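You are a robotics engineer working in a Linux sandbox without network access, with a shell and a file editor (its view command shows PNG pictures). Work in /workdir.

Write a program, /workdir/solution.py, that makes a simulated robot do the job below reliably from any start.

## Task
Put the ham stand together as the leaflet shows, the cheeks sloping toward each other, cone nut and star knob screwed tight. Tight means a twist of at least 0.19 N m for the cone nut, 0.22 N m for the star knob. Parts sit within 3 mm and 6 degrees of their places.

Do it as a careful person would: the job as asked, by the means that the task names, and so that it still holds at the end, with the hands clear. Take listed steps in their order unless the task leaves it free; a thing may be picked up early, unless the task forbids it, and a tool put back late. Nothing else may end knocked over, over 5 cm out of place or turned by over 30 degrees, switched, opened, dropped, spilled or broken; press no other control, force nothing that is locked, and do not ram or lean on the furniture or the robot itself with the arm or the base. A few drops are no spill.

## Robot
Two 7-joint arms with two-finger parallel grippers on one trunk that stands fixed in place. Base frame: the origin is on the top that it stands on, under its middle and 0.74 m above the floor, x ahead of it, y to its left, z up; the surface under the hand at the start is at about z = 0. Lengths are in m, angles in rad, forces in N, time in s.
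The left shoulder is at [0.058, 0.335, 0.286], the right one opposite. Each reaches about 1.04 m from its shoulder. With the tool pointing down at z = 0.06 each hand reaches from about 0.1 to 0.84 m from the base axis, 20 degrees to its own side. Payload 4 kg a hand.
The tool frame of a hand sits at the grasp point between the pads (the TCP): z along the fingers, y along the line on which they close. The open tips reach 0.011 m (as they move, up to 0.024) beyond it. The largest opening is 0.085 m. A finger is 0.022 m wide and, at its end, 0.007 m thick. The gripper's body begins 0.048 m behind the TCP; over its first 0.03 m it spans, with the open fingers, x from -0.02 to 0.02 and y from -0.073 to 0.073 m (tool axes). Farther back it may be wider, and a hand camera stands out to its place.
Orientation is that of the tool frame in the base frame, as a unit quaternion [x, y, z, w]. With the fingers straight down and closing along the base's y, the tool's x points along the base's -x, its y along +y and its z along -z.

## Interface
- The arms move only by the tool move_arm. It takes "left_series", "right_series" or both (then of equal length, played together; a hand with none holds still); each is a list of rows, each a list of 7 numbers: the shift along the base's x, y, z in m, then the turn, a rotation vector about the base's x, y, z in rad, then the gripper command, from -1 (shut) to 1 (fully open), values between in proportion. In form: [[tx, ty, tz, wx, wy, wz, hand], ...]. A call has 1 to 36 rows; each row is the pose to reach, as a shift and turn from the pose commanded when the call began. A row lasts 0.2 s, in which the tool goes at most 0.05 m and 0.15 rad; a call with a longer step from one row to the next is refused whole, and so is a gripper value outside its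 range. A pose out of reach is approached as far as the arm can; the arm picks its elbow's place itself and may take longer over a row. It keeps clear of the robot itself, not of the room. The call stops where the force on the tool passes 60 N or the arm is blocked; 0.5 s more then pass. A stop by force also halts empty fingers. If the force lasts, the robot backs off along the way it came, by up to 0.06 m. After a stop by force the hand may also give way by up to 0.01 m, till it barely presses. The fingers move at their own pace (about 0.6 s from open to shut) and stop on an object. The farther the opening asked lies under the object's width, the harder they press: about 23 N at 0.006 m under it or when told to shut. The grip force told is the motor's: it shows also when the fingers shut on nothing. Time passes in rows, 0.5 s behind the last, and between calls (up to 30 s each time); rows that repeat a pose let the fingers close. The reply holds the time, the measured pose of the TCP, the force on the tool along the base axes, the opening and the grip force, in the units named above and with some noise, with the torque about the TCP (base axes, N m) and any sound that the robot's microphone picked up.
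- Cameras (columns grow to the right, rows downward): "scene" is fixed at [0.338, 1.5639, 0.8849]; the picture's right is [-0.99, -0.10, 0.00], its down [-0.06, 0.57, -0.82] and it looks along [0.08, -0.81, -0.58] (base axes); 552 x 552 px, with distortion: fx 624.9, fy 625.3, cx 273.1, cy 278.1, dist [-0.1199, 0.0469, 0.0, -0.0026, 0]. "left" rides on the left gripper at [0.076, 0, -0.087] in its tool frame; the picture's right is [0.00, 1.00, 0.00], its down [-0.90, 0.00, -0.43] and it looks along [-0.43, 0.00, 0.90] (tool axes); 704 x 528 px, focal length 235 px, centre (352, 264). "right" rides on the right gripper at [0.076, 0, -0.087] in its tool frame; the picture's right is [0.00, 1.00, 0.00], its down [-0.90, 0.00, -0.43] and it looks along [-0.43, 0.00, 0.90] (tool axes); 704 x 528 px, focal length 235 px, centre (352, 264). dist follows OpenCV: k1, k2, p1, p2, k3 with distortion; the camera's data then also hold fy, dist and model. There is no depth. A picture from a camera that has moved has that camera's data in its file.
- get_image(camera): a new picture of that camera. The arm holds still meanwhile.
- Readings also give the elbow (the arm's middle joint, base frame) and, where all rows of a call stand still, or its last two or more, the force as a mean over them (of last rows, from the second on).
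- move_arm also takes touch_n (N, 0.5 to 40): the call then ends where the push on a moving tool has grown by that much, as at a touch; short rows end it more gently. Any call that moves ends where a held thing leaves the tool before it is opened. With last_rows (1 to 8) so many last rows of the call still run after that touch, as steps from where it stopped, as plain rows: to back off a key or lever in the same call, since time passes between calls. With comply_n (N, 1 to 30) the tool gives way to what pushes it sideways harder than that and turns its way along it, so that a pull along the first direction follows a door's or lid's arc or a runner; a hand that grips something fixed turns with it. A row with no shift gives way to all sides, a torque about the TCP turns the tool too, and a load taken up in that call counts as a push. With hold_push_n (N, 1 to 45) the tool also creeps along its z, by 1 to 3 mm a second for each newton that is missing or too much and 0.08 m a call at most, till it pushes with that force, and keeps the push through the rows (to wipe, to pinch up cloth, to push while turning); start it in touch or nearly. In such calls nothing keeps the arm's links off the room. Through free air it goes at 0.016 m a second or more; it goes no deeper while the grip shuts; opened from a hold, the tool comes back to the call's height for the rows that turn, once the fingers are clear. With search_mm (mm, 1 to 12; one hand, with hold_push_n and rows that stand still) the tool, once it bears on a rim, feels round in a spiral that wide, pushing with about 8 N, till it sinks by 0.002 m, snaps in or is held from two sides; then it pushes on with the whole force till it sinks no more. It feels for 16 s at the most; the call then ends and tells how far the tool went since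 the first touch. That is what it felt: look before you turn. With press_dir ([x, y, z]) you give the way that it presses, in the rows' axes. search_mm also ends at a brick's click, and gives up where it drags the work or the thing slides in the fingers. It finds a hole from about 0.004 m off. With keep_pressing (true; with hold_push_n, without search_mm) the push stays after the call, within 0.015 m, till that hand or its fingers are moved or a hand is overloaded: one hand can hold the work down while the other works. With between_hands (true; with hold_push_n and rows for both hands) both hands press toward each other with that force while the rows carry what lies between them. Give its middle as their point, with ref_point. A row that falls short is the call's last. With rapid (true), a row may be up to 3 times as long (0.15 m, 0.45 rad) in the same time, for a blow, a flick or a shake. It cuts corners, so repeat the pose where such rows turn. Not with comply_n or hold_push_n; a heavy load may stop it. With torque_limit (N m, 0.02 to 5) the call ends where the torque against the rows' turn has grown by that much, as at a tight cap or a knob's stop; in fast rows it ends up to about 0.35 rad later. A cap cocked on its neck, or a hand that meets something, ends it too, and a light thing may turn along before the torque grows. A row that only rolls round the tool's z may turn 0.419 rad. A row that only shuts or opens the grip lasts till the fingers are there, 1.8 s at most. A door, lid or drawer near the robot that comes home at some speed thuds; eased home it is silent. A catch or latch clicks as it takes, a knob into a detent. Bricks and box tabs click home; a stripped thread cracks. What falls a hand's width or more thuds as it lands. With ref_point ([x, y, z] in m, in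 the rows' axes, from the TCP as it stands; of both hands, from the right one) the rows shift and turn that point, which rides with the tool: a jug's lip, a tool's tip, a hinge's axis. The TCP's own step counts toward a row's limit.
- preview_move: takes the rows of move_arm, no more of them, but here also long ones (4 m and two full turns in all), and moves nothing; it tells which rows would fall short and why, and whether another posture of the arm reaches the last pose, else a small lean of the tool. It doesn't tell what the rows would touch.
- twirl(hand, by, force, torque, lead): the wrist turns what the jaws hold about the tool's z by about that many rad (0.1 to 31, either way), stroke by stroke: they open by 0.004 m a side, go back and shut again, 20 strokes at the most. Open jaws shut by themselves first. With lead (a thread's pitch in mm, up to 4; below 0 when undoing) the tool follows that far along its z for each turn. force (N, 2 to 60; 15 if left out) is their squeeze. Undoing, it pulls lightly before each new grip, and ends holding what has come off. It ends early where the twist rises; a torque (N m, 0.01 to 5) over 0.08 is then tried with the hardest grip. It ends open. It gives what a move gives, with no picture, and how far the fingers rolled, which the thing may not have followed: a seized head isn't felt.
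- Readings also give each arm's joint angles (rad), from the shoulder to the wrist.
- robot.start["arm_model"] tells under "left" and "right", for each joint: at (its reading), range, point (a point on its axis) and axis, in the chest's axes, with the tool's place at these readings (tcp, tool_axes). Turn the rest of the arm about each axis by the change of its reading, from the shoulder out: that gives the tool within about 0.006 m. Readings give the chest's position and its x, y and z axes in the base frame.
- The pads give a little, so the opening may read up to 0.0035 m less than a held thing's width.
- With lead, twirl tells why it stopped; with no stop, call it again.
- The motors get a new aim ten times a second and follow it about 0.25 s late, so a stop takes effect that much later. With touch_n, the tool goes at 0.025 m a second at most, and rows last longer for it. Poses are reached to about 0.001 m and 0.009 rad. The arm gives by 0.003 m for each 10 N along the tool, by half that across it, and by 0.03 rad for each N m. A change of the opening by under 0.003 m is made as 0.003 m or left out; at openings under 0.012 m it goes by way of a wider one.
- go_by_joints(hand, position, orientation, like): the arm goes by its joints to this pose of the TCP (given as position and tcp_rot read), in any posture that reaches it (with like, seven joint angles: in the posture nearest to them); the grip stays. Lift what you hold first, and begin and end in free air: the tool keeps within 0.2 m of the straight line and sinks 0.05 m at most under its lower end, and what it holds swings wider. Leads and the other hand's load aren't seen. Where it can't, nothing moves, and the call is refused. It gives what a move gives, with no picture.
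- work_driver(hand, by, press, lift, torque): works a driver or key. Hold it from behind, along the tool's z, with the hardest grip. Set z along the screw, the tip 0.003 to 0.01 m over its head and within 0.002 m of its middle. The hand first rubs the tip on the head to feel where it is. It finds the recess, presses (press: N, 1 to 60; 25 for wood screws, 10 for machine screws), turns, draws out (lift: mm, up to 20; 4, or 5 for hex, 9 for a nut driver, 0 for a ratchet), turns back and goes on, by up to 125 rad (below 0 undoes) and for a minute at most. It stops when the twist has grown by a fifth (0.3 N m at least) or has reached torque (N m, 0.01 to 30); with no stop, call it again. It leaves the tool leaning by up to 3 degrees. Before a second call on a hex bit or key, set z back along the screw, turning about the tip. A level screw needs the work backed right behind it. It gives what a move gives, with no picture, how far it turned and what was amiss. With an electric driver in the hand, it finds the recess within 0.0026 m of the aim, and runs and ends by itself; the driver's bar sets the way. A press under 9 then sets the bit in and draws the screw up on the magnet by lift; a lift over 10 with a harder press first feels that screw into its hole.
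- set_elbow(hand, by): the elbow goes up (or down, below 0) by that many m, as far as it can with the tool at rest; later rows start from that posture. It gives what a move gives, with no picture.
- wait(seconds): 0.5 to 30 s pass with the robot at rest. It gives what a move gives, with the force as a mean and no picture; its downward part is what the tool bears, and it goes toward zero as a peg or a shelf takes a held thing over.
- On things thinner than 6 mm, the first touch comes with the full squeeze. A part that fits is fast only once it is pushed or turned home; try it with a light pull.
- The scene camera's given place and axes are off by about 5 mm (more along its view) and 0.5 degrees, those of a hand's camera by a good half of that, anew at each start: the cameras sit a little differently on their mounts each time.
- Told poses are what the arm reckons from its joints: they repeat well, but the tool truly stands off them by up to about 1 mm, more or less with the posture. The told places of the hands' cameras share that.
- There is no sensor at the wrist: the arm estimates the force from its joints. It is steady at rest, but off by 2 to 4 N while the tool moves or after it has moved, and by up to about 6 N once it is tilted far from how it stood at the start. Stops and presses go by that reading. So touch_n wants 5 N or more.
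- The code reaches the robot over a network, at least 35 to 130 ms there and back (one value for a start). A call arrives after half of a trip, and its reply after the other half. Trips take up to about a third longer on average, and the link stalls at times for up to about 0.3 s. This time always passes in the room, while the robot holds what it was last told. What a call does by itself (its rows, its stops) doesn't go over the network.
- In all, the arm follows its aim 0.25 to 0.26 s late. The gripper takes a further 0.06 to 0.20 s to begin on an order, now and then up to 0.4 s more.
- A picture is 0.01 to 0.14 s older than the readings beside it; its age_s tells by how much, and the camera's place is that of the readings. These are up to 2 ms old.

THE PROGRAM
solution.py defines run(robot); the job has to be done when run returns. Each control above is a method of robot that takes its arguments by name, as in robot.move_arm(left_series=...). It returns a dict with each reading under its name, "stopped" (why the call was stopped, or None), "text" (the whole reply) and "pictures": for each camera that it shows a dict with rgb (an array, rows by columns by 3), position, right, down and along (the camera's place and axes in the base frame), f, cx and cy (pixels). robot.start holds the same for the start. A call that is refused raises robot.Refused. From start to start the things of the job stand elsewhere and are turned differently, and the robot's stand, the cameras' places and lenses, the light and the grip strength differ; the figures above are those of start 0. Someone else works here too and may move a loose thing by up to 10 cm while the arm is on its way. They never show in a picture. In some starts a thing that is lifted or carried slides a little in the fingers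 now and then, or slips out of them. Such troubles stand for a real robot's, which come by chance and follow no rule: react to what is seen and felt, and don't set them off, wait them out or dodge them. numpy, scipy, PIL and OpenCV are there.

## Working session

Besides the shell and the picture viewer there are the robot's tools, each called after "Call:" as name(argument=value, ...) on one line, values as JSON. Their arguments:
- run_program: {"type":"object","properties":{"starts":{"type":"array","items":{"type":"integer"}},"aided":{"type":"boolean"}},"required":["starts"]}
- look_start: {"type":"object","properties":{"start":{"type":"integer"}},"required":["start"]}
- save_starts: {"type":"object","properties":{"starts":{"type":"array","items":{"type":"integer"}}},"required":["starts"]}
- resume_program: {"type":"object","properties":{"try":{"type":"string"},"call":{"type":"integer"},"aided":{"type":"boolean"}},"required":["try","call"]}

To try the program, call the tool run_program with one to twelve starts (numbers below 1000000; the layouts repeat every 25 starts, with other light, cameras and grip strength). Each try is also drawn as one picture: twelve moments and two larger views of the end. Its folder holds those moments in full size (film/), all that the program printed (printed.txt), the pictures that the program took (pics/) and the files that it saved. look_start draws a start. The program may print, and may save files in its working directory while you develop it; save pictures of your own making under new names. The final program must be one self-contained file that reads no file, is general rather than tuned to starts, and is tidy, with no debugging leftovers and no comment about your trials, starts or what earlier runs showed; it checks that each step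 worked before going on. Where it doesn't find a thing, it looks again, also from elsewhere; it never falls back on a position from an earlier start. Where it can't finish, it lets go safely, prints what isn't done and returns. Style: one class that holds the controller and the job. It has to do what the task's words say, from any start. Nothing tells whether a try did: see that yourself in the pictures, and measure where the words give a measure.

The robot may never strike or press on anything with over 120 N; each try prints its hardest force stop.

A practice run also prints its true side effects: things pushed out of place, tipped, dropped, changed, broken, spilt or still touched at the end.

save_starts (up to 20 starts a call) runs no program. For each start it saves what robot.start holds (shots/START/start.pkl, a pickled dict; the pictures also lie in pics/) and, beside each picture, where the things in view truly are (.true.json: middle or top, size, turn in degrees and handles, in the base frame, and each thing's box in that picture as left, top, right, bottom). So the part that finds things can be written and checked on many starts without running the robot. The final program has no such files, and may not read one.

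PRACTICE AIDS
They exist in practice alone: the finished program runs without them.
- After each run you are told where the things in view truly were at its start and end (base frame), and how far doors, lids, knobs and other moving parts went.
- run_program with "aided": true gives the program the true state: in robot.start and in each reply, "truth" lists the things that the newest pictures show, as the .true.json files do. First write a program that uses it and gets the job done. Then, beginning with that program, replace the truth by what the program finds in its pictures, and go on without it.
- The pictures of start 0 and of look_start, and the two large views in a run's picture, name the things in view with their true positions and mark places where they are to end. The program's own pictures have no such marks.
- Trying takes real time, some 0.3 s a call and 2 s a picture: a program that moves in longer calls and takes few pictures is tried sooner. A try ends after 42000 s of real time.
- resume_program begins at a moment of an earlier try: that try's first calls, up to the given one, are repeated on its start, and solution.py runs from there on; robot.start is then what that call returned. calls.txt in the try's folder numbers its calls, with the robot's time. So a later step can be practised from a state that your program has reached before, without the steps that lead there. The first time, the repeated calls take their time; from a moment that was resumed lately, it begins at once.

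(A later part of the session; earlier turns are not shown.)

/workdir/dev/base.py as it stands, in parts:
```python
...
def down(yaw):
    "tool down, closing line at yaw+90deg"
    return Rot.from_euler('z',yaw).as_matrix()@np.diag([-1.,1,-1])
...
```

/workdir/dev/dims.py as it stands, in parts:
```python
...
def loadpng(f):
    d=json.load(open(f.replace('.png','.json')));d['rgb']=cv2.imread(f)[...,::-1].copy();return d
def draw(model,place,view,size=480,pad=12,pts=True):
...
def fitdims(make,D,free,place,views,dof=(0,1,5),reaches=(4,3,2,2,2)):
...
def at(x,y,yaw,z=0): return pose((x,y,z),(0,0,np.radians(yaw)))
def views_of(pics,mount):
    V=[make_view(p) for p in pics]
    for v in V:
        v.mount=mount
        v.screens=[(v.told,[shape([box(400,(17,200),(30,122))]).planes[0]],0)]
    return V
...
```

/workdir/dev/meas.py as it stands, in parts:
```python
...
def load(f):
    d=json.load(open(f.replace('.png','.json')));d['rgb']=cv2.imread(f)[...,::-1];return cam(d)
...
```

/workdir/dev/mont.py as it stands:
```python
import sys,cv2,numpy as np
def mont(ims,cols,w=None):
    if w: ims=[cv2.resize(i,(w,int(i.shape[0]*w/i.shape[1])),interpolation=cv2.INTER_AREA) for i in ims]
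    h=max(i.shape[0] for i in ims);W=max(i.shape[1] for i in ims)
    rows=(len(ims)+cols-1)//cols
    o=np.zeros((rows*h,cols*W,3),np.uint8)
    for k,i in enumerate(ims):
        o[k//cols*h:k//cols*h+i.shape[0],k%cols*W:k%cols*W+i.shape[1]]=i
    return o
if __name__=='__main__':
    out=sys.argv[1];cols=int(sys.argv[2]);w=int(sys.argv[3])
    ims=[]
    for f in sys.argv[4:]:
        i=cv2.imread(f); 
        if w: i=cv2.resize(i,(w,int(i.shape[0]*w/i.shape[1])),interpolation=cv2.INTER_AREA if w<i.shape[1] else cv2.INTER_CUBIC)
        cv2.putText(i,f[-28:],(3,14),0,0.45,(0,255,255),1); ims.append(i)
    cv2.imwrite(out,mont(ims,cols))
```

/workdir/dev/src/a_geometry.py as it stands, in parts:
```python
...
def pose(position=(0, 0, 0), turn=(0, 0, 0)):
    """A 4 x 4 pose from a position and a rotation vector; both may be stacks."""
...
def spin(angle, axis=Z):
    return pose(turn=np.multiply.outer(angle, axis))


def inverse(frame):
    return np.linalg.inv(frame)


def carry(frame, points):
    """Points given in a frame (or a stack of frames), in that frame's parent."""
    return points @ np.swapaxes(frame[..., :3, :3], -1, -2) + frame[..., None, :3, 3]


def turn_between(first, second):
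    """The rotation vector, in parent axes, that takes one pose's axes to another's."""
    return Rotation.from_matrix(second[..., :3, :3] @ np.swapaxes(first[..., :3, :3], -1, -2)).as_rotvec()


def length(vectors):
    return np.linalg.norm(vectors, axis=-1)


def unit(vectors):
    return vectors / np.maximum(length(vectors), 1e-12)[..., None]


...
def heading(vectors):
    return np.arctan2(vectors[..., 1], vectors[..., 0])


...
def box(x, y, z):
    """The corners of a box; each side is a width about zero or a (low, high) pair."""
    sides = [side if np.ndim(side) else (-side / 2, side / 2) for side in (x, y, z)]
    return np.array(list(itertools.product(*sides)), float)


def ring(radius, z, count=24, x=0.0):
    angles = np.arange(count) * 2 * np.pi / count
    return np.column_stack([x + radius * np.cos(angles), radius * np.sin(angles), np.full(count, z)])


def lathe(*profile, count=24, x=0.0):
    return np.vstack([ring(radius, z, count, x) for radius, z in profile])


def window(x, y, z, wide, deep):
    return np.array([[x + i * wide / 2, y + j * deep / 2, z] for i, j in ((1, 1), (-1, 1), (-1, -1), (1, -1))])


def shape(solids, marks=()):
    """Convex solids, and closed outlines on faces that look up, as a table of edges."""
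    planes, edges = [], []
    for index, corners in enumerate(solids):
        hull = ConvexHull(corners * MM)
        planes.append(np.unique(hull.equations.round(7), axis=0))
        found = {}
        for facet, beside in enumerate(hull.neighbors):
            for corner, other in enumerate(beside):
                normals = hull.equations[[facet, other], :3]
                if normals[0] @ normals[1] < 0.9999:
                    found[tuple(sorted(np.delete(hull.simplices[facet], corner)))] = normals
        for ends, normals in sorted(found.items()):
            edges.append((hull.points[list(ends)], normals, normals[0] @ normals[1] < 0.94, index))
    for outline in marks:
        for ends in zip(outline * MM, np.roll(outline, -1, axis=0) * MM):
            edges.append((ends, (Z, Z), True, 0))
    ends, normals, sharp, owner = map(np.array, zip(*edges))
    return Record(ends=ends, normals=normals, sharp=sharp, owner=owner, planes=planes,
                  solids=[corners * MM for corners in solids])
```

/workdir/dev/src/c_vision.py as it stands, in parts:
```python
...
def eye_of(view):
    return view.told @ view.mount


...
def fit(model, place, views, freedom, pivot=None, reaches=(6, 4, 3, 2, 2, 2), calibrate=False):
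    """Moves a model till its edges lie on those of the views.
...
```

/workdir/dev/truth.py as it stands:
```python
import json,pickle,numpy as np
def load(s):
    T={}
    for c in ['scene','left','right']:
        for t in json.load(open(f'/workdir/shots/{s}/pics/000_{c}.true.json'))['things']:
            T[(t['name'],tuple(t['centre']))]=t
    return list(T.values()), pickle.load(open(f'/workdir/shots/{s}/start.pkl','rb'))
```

View /workdir/v/a.png

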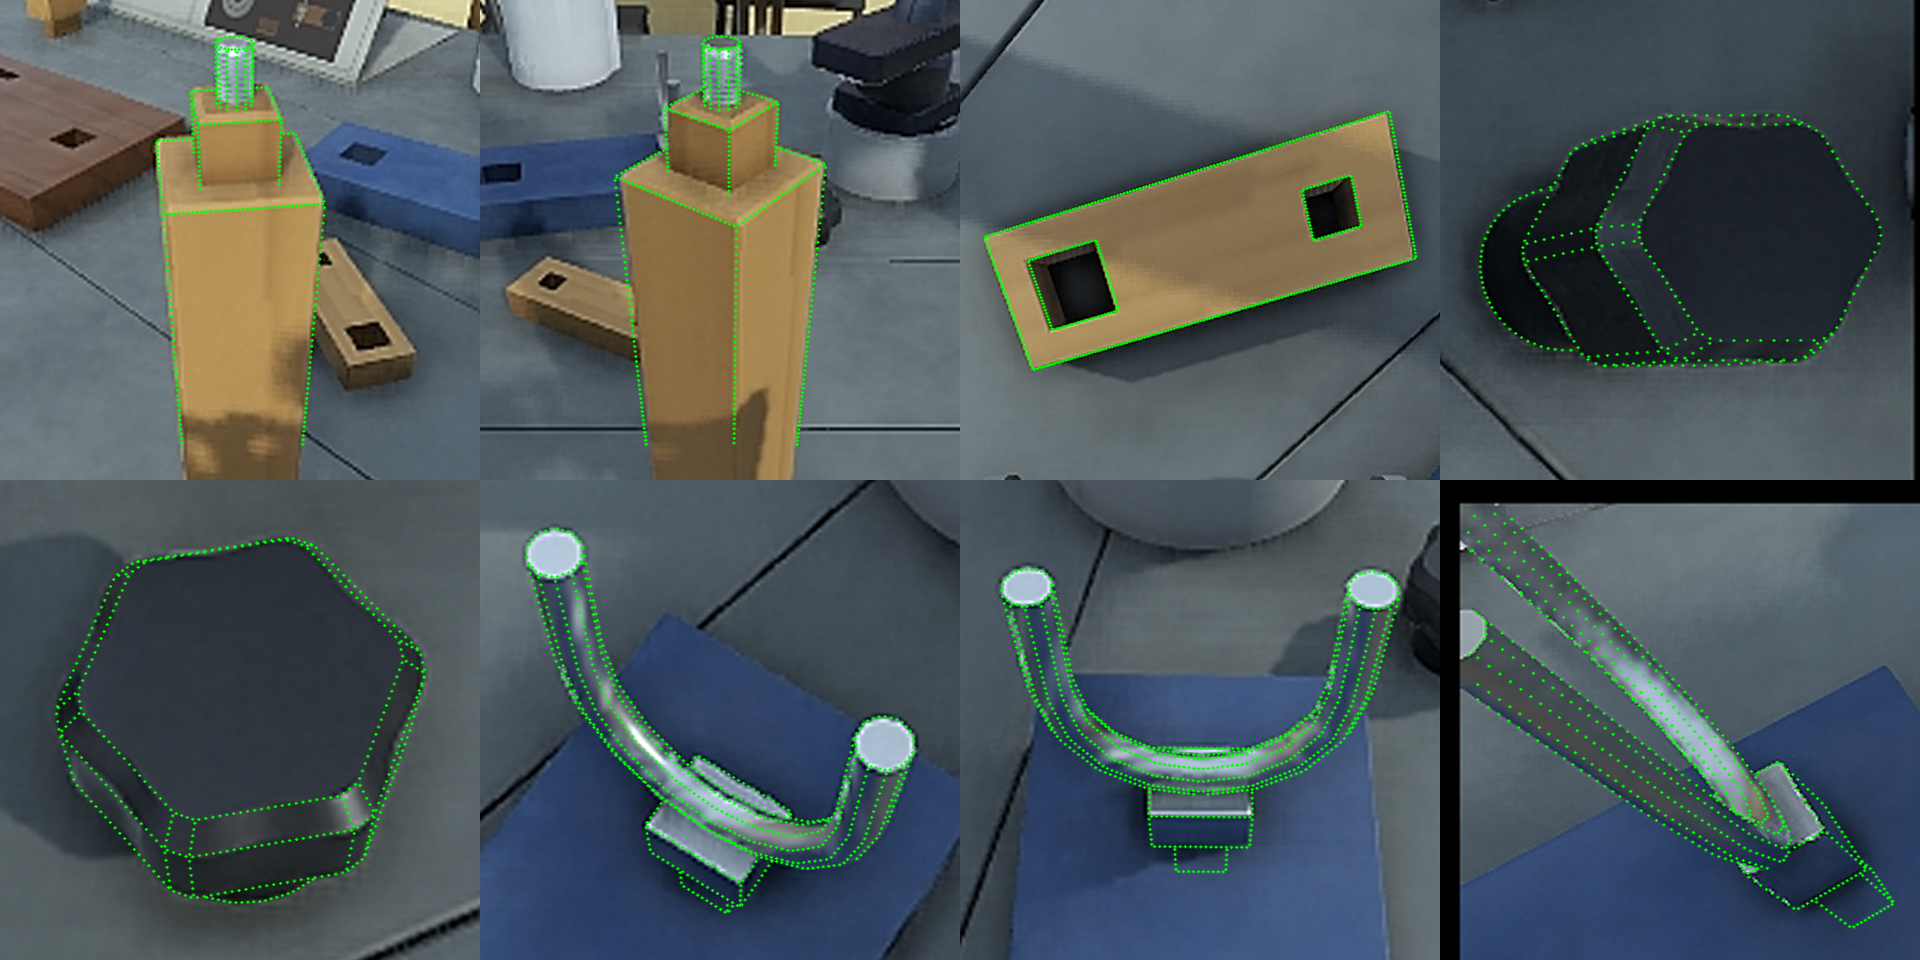

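```bash
cd /workdir; rm v/a.png; sed -i 's/normals\[0\] @ normals\[1\] < 0.94/normals[0] @ normals[1] < 0.77/' dev/src/a_geometry.py
cat >> dev/dims.py <<'E'
PD=dict(z1=20,z2=170,z3=186.5,tw=18,sr=4)
AD=dict(bx=-35,bw=18.8,sx=35,sw=12.8)
ND=dict(r=21,z1=14,z2=25,ch=3,hr=15,la=4)
HD=dict(cx=18,cy=22,cz=28,tr=4,R=27,z0=30.5,top=78)
def mkcheek(D):
    pr=[(-16,D['z1']),(16,D['z1']),(16,D['z2']),(-16+D['tw'],78),(-16,78)]
    return shape([np.array([(x,y,z) for x in(-26,26) for y,z in pr],float),box(D['tl'],(D['ty']-6,D['ty']+6),(0,D['z1']))])
CD=dict(z1=18,z2=26,tw=8,tl=40,ty=0)
def mknut(D):
    return shape([lathe((D['r'],0),(D['r'],D['z1']),count=16),lathe((D['r2'],D['z1']),(D['r3'],40),count=16)])
UD=dict(r=13.5,z1=19,r2=12,r3=2)
def mkdish(D):
    return shape([lathe((D['rb'],0),(46,D['zr']),(46,D['zt']),count=32)],[ring(D['ri'],D['zt'],32),ring(D['rf'],D['zf'],32),ring(D['rh'],D['zf'],12)])
DD=dict(rb=28,zr=14,zt=16,ri=43,rf=26,zf=2,rh=3.4)
E
cat > dev/m3.py <<'E'
from dims import *
o=pickle.load(open('runs/008_start0/e1.pkl','rb'))
mount=pickle.load(open('dev/mount0L.pkl','rb'))
V=views_of([loadpng(f'runs/007_start0/pics/{k}_left.png') for k in('006','011','016','021','026','031')]+[o[6][2]],mount)
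ims=[]
for yaw in (99,):
  D,P=fitdims(mkcheek,CD,list(CD),at(.662,.736,yaw+180),V[1:],reaches=(8,5,4,3,2,2));ims+=[draw(mkcheek(D),P,v) for v in V[4:]]
D,P=fitdims(mkdish,DD,list(DD),at(.593,.701,0),V[1:4],dof=(0,1),reaches=(5,4,3,2,2));ims+=[draw(mkdish(D),P,V[i]) for i in(1,2,3)]
V=views_of([e[2] for e in o[:2]],mount)
from meas import cam
c=V[0];ray=eye_of(c)[:3,:3]@np.array([*((np.array([190+175/1.5,100+68/1.5])-c.centre)/c.focal),1]);e=eye_of(c)[:3,3];p=e+ray*(.0135-e[2])/ray[2];print(p)
best=max((fit(mknut(UD),at(p[0],p[1],yaw,.0135)@spin(np.pi/2,Y)@pose((0,0,-.02)),V,[.01,.01,0,0,0,.2],pivot=pose(p)) for yaw in range(-190,-140,10)),key=lambda r:r[1])
D,P=fitdims(mknut,UD,list(UD),best[0],V,reaches=(4,3,2,2));ims+=[draw(mknut(D),P,v) for v in V]
cv2.imwrite('v/a.png',mont(ims,4))
E
python3 dev/m3.py
```

```text
{'z1': 20.72, 'z2': 33.26, 'tw': 8.97, 'tl': 40.32, 'ty': -1.07} [0.66   0.7347 0.    ] -80.88 med 0.28
{'rb': 14.81, 'zr': 14.6, 'zt': 14.88, 'ri': 46.11, 'rf': 27.74, 'zf': 4.09, 'rh': 2.98} [0.591 0.701 0.   ] 0.0 med 0.25
[0.80765917 0.44436521 0.0135    ]
{'r': 13.13, 'z1': 18.52, 'r2': 14.09, 'r3': 1.84} [0.8253 0.4492 0.0135] -166.6 med 0.34
```

View /workdir/v/a.png

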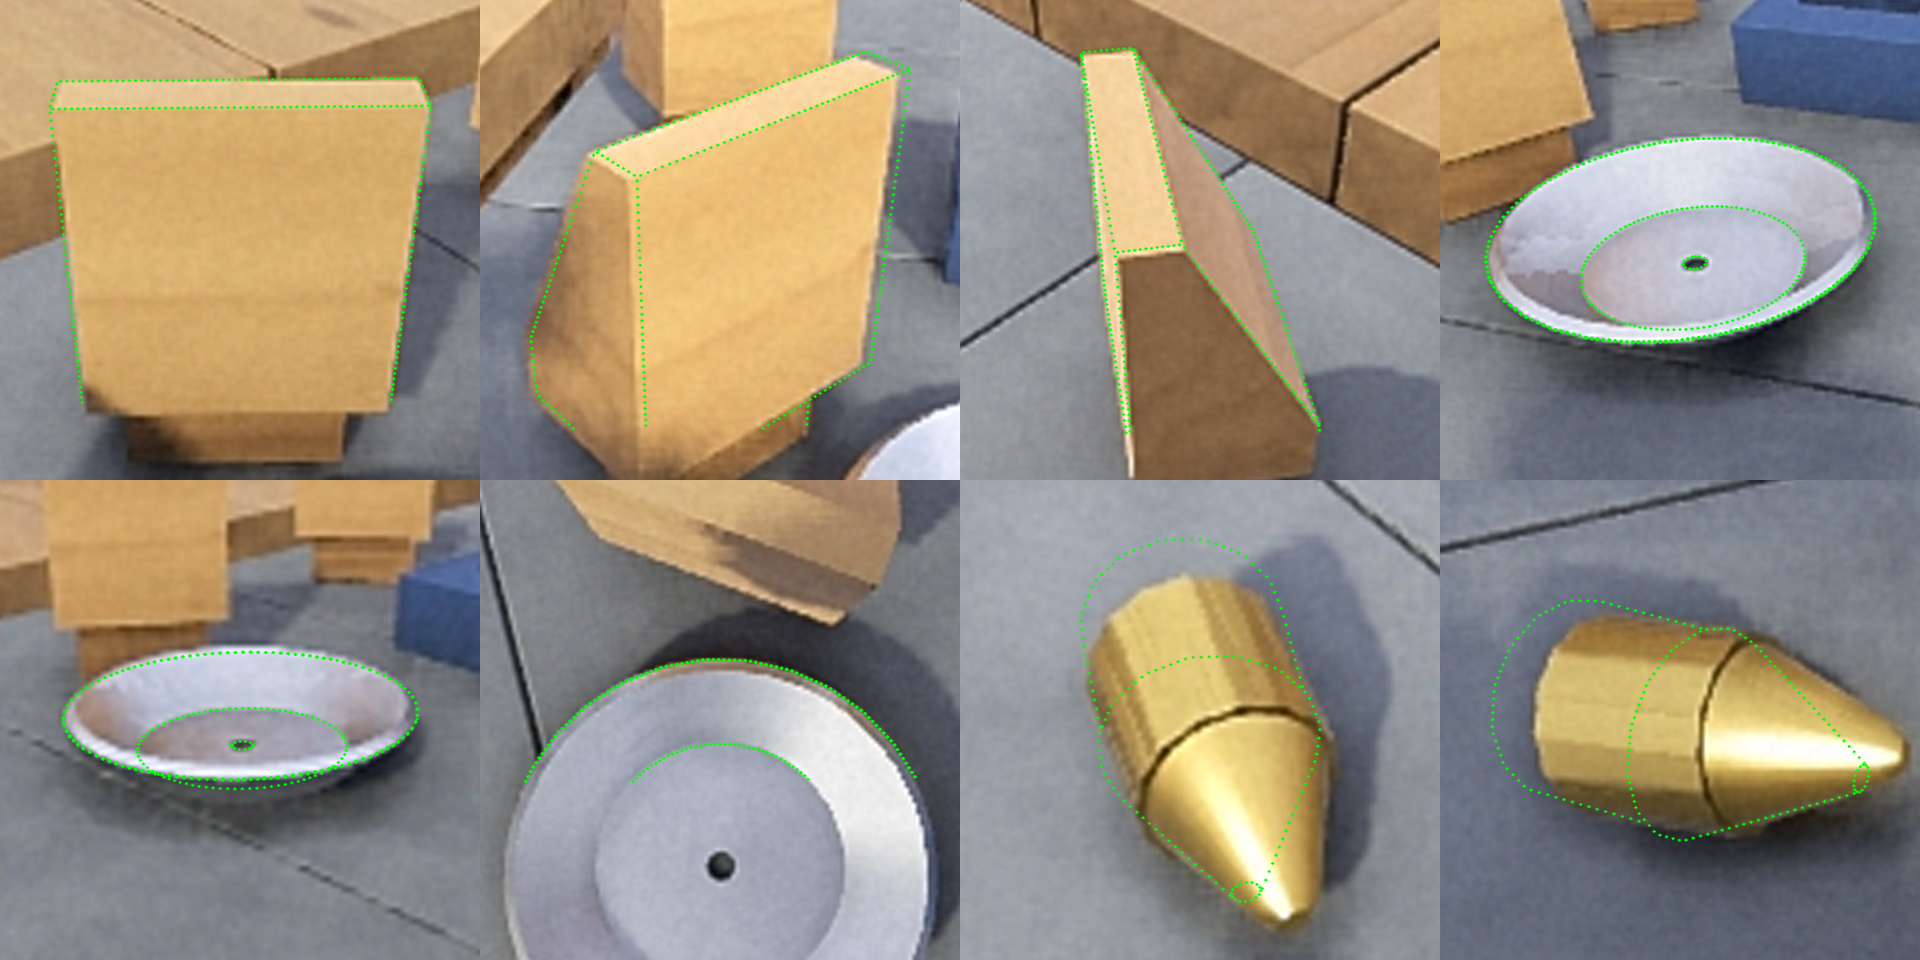

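```bash
cd /workdir; rm v/a.png; cat > dev/m4.py <<'E'
from dims import *
from truth import load
for s in range(25):
    T,d=load(s);b=[t for t in T if t['name']=='ham stand board'][0];P=at(*b['centre'][:2],b['yaw'])
    sh=np.array([.06,.33 if s in(0,24) else -.33])
    print(s,(length(carry(P,np.array([[-.105,0,0],[.135,0,0]]))[:,:2]-sh)).round(2),end='; ')
o=pickle.load(open('runs/005_start4/e1.pkl','rb'));mount=pickle.load(open('dev/mount4L.pkl','rb'))
V=views_of([e[2] for e in o]+[loadpng(f'runs/004_start4/pics/{k}_left.png') for k in('005','009')]+[loadpng('shots/4/pics/000_right.png'),loadpng('shots/4/pics/000_scene.png')],mount)
for v in V[-1:]:v.screens=[];v.mount=np.eye(4)
def mkleaf(D): return shape([np.array([(x,y,z) for x in(-210,210) for y,z in((D['f'],0),(D['f']+3,0),(D['t'],D['h']),(D['t']+3,D['h']))],float)])
D,P=fitdims(mkleaf,dict(f=-96,t=0,h=265),['f','t','h'],at(.31,-.540,139),[V[i] for i in(1,2,8,9)],dof=(0,5),reaches=(20,12,8,5,3))
ims=[draw(mkleaf(D),P,V[i],600) for i in(1,11)]
m=shape([lathe((42,0),(42,45)),box((-30,30),(-30,130),(75,100))])
ims+=[draw(m,np.eye(4),V[i],600,pad=70) for i in(0,1,2,6)]
cv2.imwrite('v/a.png',mont(ims,3))
E
python3 dev/m4.py
```

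```text
0 [0.48 0.29]; 1 [0.48 0.35]; 2 [0.52 0.43]; 3 [0.56 0.45]; 4 [0.57 0.41]; 5 [0.66 0.5 ]; 6 [0.56 0.42]; 7 [0.59 0.4 ]; 8 [0.37 0.58]; 9 [0.45 0.64]; 10 [0.44 0.56]; 11 [0.76 0.61]; 12 [0.52 0.37]; 13 [0.59 0.41]; 14 [0.55 0.37]; 15 [0.57 0.42]; 16 [0.39 0.62]; 17 [0.64 0.44]; 18 [0.57 0.45]; 19 [0.29 0.52]; 20 [0.47 0.59]; 21 [0.55 0.33]; 22 [0.4  0.56]; 23 [0.54 0.37]; 24 [0.38 0.17]; {'f': -93.18, 't': 52.02, 'h': 265.79} [ 0.3099 -0.54    0.    ] 139.15 med 0.36
```

View /workdir/v/a.png

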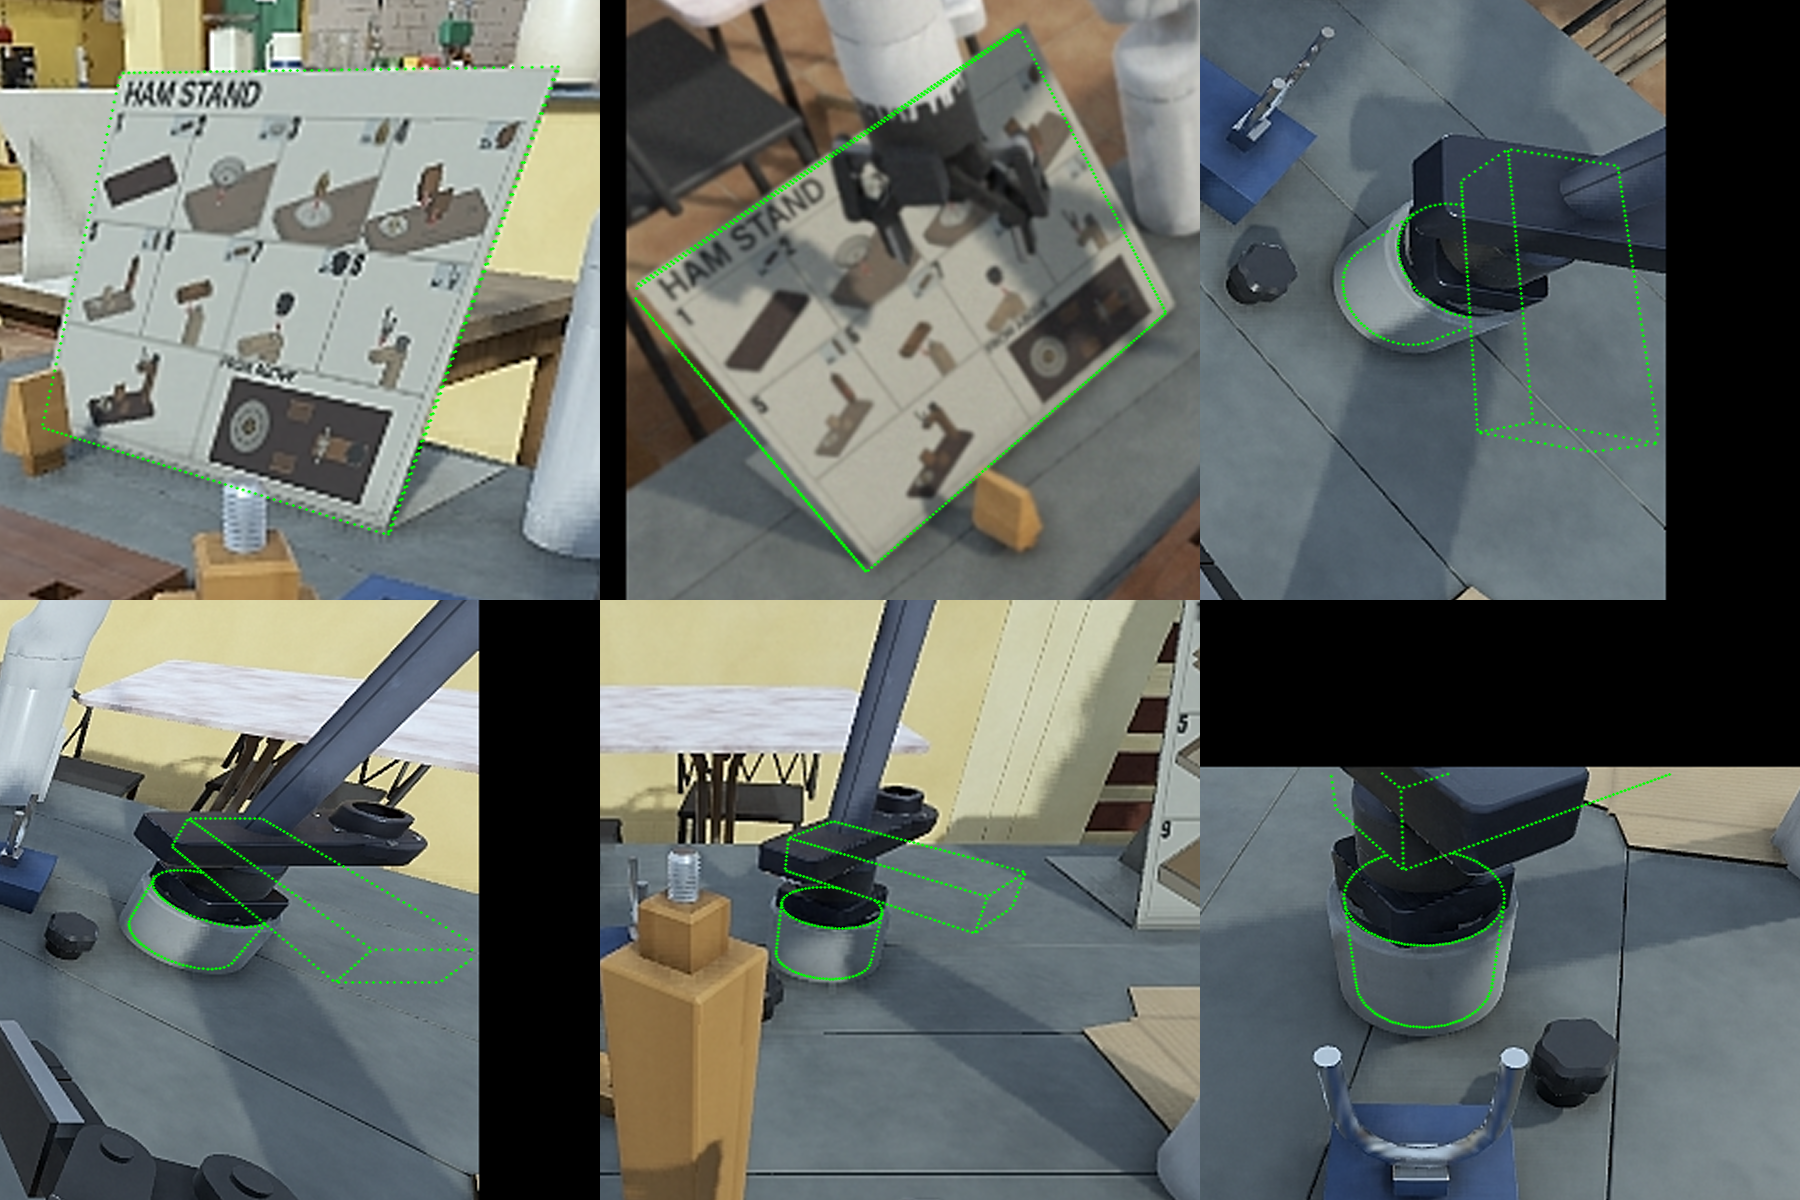

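```bash
cd /workdir
cat > dev/src/b_parts.py <<'E'


# ---------------------------------------------------------------- the things (sizes in mm)

def fingertip(opening):
    """How far the fingertips reach beyond the TCP: they swing forward as the jaws close."""
    return 0.011 + 0.057 * (np.sqrt(1 - (opening / 0.114 - 0.103) ** 2) - 0.766)


def grips(point, closing, width, angles, depths, cost=0.0, ahead=-Z):
    """Tool poses in a part's frame: the tips pass a point by a depth, coming in at angles about the closing line."""
    found = []
    for angle, depth, side in itertools.product(angles, depths, (1, -1)):
        along = Rotation.from_rotvec(np.radians(angle) * closing).apply(ahead)
        tool = pose(np.array(point) * MM + along * (depth * MM - fingertip(width * MM)))
        tool[:3, :3] = np.column_stack([np.cross(side * closing, along), side * closing, along])
        found.append(Record(tool=tool, width=width * MM, cost=cost + abs(angle) / 60 + (depths[0] - depth) / 8))
    return found


def resting(model, down):
    """The pose of a model that lies on the origin with one of its directions pointing down."""
    frame = pose(turn=Rotation.align_vectors([-Z], [unit(np.array(down, float))])[0].as_rotvec())
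    corners = carry(frame, np.vstack(model.solids))
    low, high = corners.min(axis=0), corners.max(axis=0)
    return pose((-(low[0] + high[0]) / 2, -(low[1] + high[1]) / 2, -low[2])) @ frame


def kind(model, colour, folds=1, downs=(-Z,), holds=(), **more):
    corners = np.vstack(model.solids)
    middle = (corners.min(axis=0) + corners.max(axis=0)) / 2
    return Record(model=model, colour=colour, middle=middle, radius=length(corners - middle).max(),
                  twins=spin(np.arange(folds) * 2 * np.pi / folds), grips=list(holds),
                  rests=[resting(model, down) for down in downs], **more)


def hexagon(radius, z):
    angles = np.radians(np.add.outer(np.arange(6) * 60, (-4, 4))).ravel()
    return np.column_stack([radius * np.cos(angles), radius * np.sin(angles), np.full(12, z)])


def fork():
    """The two bent prongs of the hoof rest, as short straight tubes."""
    bends = np.radians([0, 22.5, 45, 67.5, 90])
    stations = [(27 * np.sin(bend), 57.5 - 27 * np.cos(bend), bend) for bend in bends] + [(27, 78, np.pi / 2)]
    cuts = [carry(pose((0, y, z), (bend - np.pi / 2, 0, 0)), ring(4, 0, 10)) for y, z, bend in stations]
    return [np.vstack(pair) * (1, side, 1) for side in (1, -1) for pair in zip(cuts, cuts[1:])]


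def prism(wide, profile):
    return np.array([(x, y, z) for x in (-wide / 2, wide / 2) for y, z in profile], float)


FAN = (0, 15, -15, 30, -30, 45, -45)
WIDE_FAN = FAN + (60, -60, 90, -90, 135, -135)
DISH_WALL = np.radians(45)

KINDS = {
    "board": kind(shape([box(350, 150, (0, 26)), lathe((3, 26), (3, 40), count=12, x=-105)],
                        [window(135, 0, 26, 24.8, 24.8), window(-5, 48, 26, 40.8, 12.8),
                         window(-5, -48, 26, 40.8, 12.8)]), "walnut"),
    "leaflet": kind(shape([prism(420, [(-96, 0), (-92, 0), (52, 265), (55, 264)])]), "paper"),
    "block": kind(shape([box(190, 80, (0, 26))], [window(-59, 0, 26, 26, 26)]), "blue"),
    "holder": kind(shape([box(150, 60, (0, 26))], [window(x, 0, 26, 42, 14) for x in (-37, 37)]), "blue", 2),
    "dish": kind(shape([lathe((28, 0), (46, 14), (44, 16), count=32)], [ring(27.5, 3, 32), ring(3.3, 3, 12)]),
                 "steel", 24,
                 holds=grips((39, 0, 10), np.array([np.cos(DISH_WALL), 0, -np.sin(DISH_WALL)]), 3, (0,), (4,),
                             ahead=np.array([-np.sin(DISH_WALL), 0, -np.cos(DISH_WALL)]))),
    "nut": kind(shape([lathe((13.3, 0), (13.3, 19), count=16), lathe((12.3, 19), (2, 40), count=16)]),
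                "brass", 24, (X, -Z),
                grips((0, 0, 10), Y, 27, (0,), (6,)) + grips((0, 0, 13.5), Y, 27, (45, -45), (5.5,))
                + grips((0, 0, 11), Y, 27, (60, -60, 75, -75, 90, -90, 105, -105, 120, -120, 135, -135), (9, 5))),
    "cheek": kind(shape([prism(52, [(-16, 20), (16, 20), (16, 33), (-7, 78), (-16, 78)]), box(40, 12, (0, 20))]),
                  "beech", 1, (-Z, -Y, (0, 45, 23), X, -X),
                  grips((0, -2, 45), X, 52, WIDE_FAN, (15, 7))),
    "post": kind(shape([box(36, 36, (20, 170)), box(24, 24, (0, 20)), box(18, 18, (170, 186.5)),
                        lathe((4, 186.5), (4, 200), count=12)]), "beech", 4, (-Z, X),
                 grips((0, 0, 148), Y, 36, WIDE_FAN, (12, 8))),
    "arm": kind(shape([box(106, 36, (0, 18))], [window(35, 0, 18, 18.8, 18.8), window(-35, 0, 18, 12.8, 12.8)]),
                "beech", 1, (-Z, Y, -Y), grips((35, 0, 9), Y, 36, FAN[:5], (7, 4, 1.5))),
    "knob": kind(shape([np.vstack([hexagon(21, 14), hexagon(21, 25), hexagon(18, 28)]), lathe((15, 0), (15, 14))]),
                 "black", 6, (-Z, Z, Y), grips((0, 0, 19), Y, 37, WIDE_FAN, (12, 8))),
    "hoof": kind(shape([box(18, 22, (16, 28)), box(12, 12, (0, 16))] + fork()), "steel", 2, (-Z, (1, 0, 0.1)),
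                 grips((0, 0, 22), X, 18, FAN[:3], (4, 1.5))),
}

# The steps of the leaflet: a part, its kind, what it goes on, its seat there, and how far it sinks into that seat.
STEPS = [Record(name=name, kind=sort, parent=parent, seat=pose(np.array(at) * MM, (0, 0, turn)), travel=travel * MM)
         for name, sort, parent, at, turn, travel in (
    ("steel dish", "dish", "board", (-105, 0, 26), 0, 14),
    ("cone nut", "nut", "board", (-105, 0, 29), 0, 11),
    ("first cheek", "cheek", "board", (-5, -48, 6), 0, 20),
    ("second cheek", "cheek", "board", (-5, 48, 6), np.pi, 20),
    ("stand post", "post", "board", (135, 0, 6), 0, 20),
    ("stand arm", "arm", "stand post", (-35, 0, 170), 0, 16.5),
    ("star knob", "knob", "stand post", (0, 0, 188), 0, 12),
    ("hoof rest", "hoof", "stand arm", (-35, 0, 2), 0, 16))]
E
cat > dev/src/d_motion.py <<'E'


# ---------------------------------------------------------------- the arms

HANDS = ("left", "right")
UPPER_ARM, FOREARM, WRIST_TO_TCP, FULL_OPENING = 0.4208, 0.3143, 0.3095, 0.085
CAMERA = pose((0.076, 0, -0.087), (0, -0.442, 0)) @ spin(np.pi / 2)
MAST = shape([lathe((52, 0), (52, 90), count=12), box((-160, 60), 64, (85, 120)),
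              np.vstack([box((-45, 5), 30, (110, 120)), box((-300, -170), 60, (690, 700))])])
LEAFLET_PROP = shape([prism(420, [(-96, 0), (97, 0), (97, 20), (56, 266), (50, 266)])])


def posture(shoulder, tools):
    """Elbow, wrist and last joint of an arm with its elbow up, and its slack: below 0 it is out of its range."""
    along = tools[..., :3, 2]
    wrist = tools[..., :3, 3] - WRIST_TO_TCP * along
    stretch, line = length(wrist - shoulder), unit(wrist - shoulder)
    side = unit(np.cross(Z, line))
    out = (UPPER_ARM ** 2 - FOREARM ** 2 + stretch ** 2) / (2 * stretch)
    rise = np.sqrt((UPPER_ARM ** 2 - out ** 2).clip(0))
    elbow = shoulder + out[..., None] * line + rise[..., None] * np.cross(line, side)
    forearm = unit(wrist - elbow)
    hinge = unit(np.cross(forearm, along))
    bend, twist = np.arccos(dot(forearm, along).clip(-1, 1)), np.arccos(dot(side, hinge).clip(-1, 1))
    roll = np.arctan2(dot(np.cross(hinge, -tools[..., :3, 1]), along), dot(hinge, -tools[..., :3, 1]))
    slack = np.min([(0.730 - stretch) / 0.04, (stretch - 0.25) / 0.04, (bend - 0.25) / 0.25, (1.98 - bend) / 0.25,
                    (2.0 - twist) / 0.4, (2.9 - np.abs(roll)) / 0.4,
                    (length((wrist - shoulder)[..., :2]) - 0.13) / 0.06], axis=0)
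    return Record(elbow=elbow, wrist=wrist, roll=roll, slack=slack)


def to_polar(shoulder, tool):
    """A tool pose as the wrist's bearing and distance, the TCP's height, the tool's lean (2) and its roll."""
    arm = posture(shoulder, tool)
    bearing = heading(arm.wrist - shoulder)
    local = (spin(-bearing) @ tool)[:3, :3]
    lean = unit(np.cross(-Z, local[:, 2])) * np.arccos(np.clip(-local[2, 2], -1, 1))
    roll = heading(Rotation.from_rotvec(-lean).apply(local[:, 0]))
    roll -= 2 * np.pi * np.round((roll + arm.roll) / (2 * np.pi))
    return np.array([bearing, length((arm.wrist - shoulder)[:2]), tool[2, 3], lean[0], lean[1], roll])


def from_polar(shoulder, polar):
    tools = spin(polar[:, 0]) @ pose(turn=polar[:, [3, 4, 4]] * (1, 1, 0)) @ spin(polar[:, 5]) @ spin(np.pi, X)
    outward = np.column_stack([np.cos(polar[:, 0]), np.sin(polar[:, 0])])
    tools[:, :2, 3] = shoulder[:2] + polar[:, 1:2] * outward + WRIST_TO_TCP * tools[:, :2, 2]
    tools[:, 2, 3] = polar[:, 2]
    return tools


def polar_span(change):
    """About how far the hand moves, in m, for a change of polar coordinates."""
    return length(change * (0.6, 1, 1, 0.3, 0.3, 0.2))


def straight(start, end, step=0.01):
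    """Poses from one to another, the first left out."""
    shift, turn = end[:3, 3] - start[:3, 3], turn_between(start, end)
    count = int(max(length(shift) / step, length(turn) / (4 * step))) + 1
    share = np.arange(1, count + 1)[:, None] / count
    tools = pose(turn=share * turn) @ start
    tools[:, :3, 3] = start[:3, 3] + share * shift
    return tools


def hand_balls(opening):
    """The hand as balls (x, y, z, radius) in the tool's frame."""
    tip, half = fingertip(opening), opening / 2
    balls = [(0, 0, z, 0.04) for z in (-0.11, -0.14, -0.17, -0.2, -0.24)]
    balls += [(0, 0, -0.3, 0.06), (0.083, 0, -0.095, 0.026), (-0.038, 0, -0.095, 0.028), (0.068, 0, -0.149, 0.022)]
    for side in (1, -1):
        balls += [(0, side * 0.02, -0.07, 0.022), (0.068, side * 0.03, -0.149, 0.022)]
        balls += [(x, side * (half + y), tip, 0) for x in (-0.0105, 0.0105) for y in (0, 0.007)]
        balls += [(x, side * (half + 0.004), tip - back, 0.004)
                  for x in (-0.007, 0, 0.007) for back in (0.004, 0.012, 0.02, 0.028)]
        knuckles = np.linspace((half + 0.013, tip - 0.038), (0.054 + 0.12 * opening, -0.06 - 0.2 * opening), 5)
        balls += [(x, side * y, z, 0.01) for x in (-0.01, 0.01) for y, z in knuckles]
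    return np.array(balls)


def hand_screens(opening):
    """The hand as solids that hide things from its own camera."""
    tip, half = fingertip(opening) / MM, opening / 2 / MM
    solids = [box(42, 150, (-110, -40))]
    for side in (1, -1):
        solids.append(box(22, (half, half + 9), (tip - 38, tip)) * (1, side, 1))
        knuckle = box(38, (half - 3, half + 24), (tip - 52, tip - 33))
        solids.append(np.vstack([knuckle, box(40, (8, 73), (-80, -45))]) * (1, side, 1))
    return shape(solids).planes


def limb_balls(shoulder, elbow, wrist):
    """Balls along an arm from its shoulder to its wrist, wider about the elbow, whose place is less sure."""
    share = np.linspace(0.15, 1, 7)[:, None]
    elbow, wrist = elbow[..., None, :], wrist[..., None, :]
    centres = np.concatenate([shoulder + share * (elbow - shoulder), wrist + share * (elbow - wrist)], axis=-2)
    return centres, 0.05 + 0.025 * np.tile(share[:, 0], 2)


def obstacle(frame, model):
    corners = np.vstack(model.solids)
    middle = (corners.min(axis=0) + corners.max(axis=0)) / 2
    return Record(into=inverse(frame), planes=model.planes, middle=carry(frame, middle[None])[0],
                  radius=length(corners - middle).max())


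def clearance(centres, radii, obstacles, far=0.05):
    """For each set of balls, the least gap to the table and to the obstacles, up to far."""
    radii = np.broadcast_to(radii, centres.shape[:-1])
    gaps = np.minimum(centres[..., 2] - radii, far)
    for each in obstacles:
        near = length(centres - each.middle) < each.radius + radii + far
        if near.any():
            local = carry(each.into, centres[near])
            depth = np.min([(local @ planes[:, :3].T + planes[:, 3]).max(axis=1) for planes in each.planes], axis=0)
            gaps[near] = np.minimum(gaps[near], depth - radii[near])
    return gaps.min(axis=-1)


def outline_points(model):
    """Points along a model's edges, thinned to about one in 8 mm."""
    points = np.vstack([np.linspace(*ends, int(length(ends[1] - ends[0]) / 0.012) + 2) for ends in model.ends])
    return points[np.unique((points / 0.008).round(), axis=0, return_index=True)[1]]
E
python3 - <<'E'
src=''.join(open(f'dev/src/{f}.py').read() for f in('a_geometry','b_parts','c_vision','d_motion'))
exec(src)
print(CAMERA.round(3),[round(fingertip(w),4) for w in(0,.027,.052,.085)])
sh=np.array([.06,.33,.286]);T=pose((.4493,.6034,.2484),(0,np.pi,0));a=posture(sh,T);print(a,to_polar(sh,T),from_polar(sh,to_polar(sh,T)[None]).round(3))
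E
```

```text
[[ 0.    -0.904 -0.428  0.076]
 [ 1.     0.     0.     0.   ]
 [ 0.    -0.428  0.904 -0.087]
 [ 0.     0.     0.     1.   ]] [np.float64(0.024), np.float64(0.0238), np.float64(0.0207), np.float64(0.011)]
namespace(elbow=array([0.20780419, 0.43380084, 0.66606834]), wrist=array([0.4493, 0.6034, 0.5579]), roll=np.float64(-2.5293340045841113), slack=np.float64(0.9266649885397216)) [ 0.61225865  0.47571215  0.2484     -0.         -0.          2.529334  ] [[[-1.    -0.    -0.     0.449]
  [ 0.     1.     0.     0.603]
  [ 0.     0.    -1.     0.248]
  [ 0.     0.     0.     1.   ]]]
```

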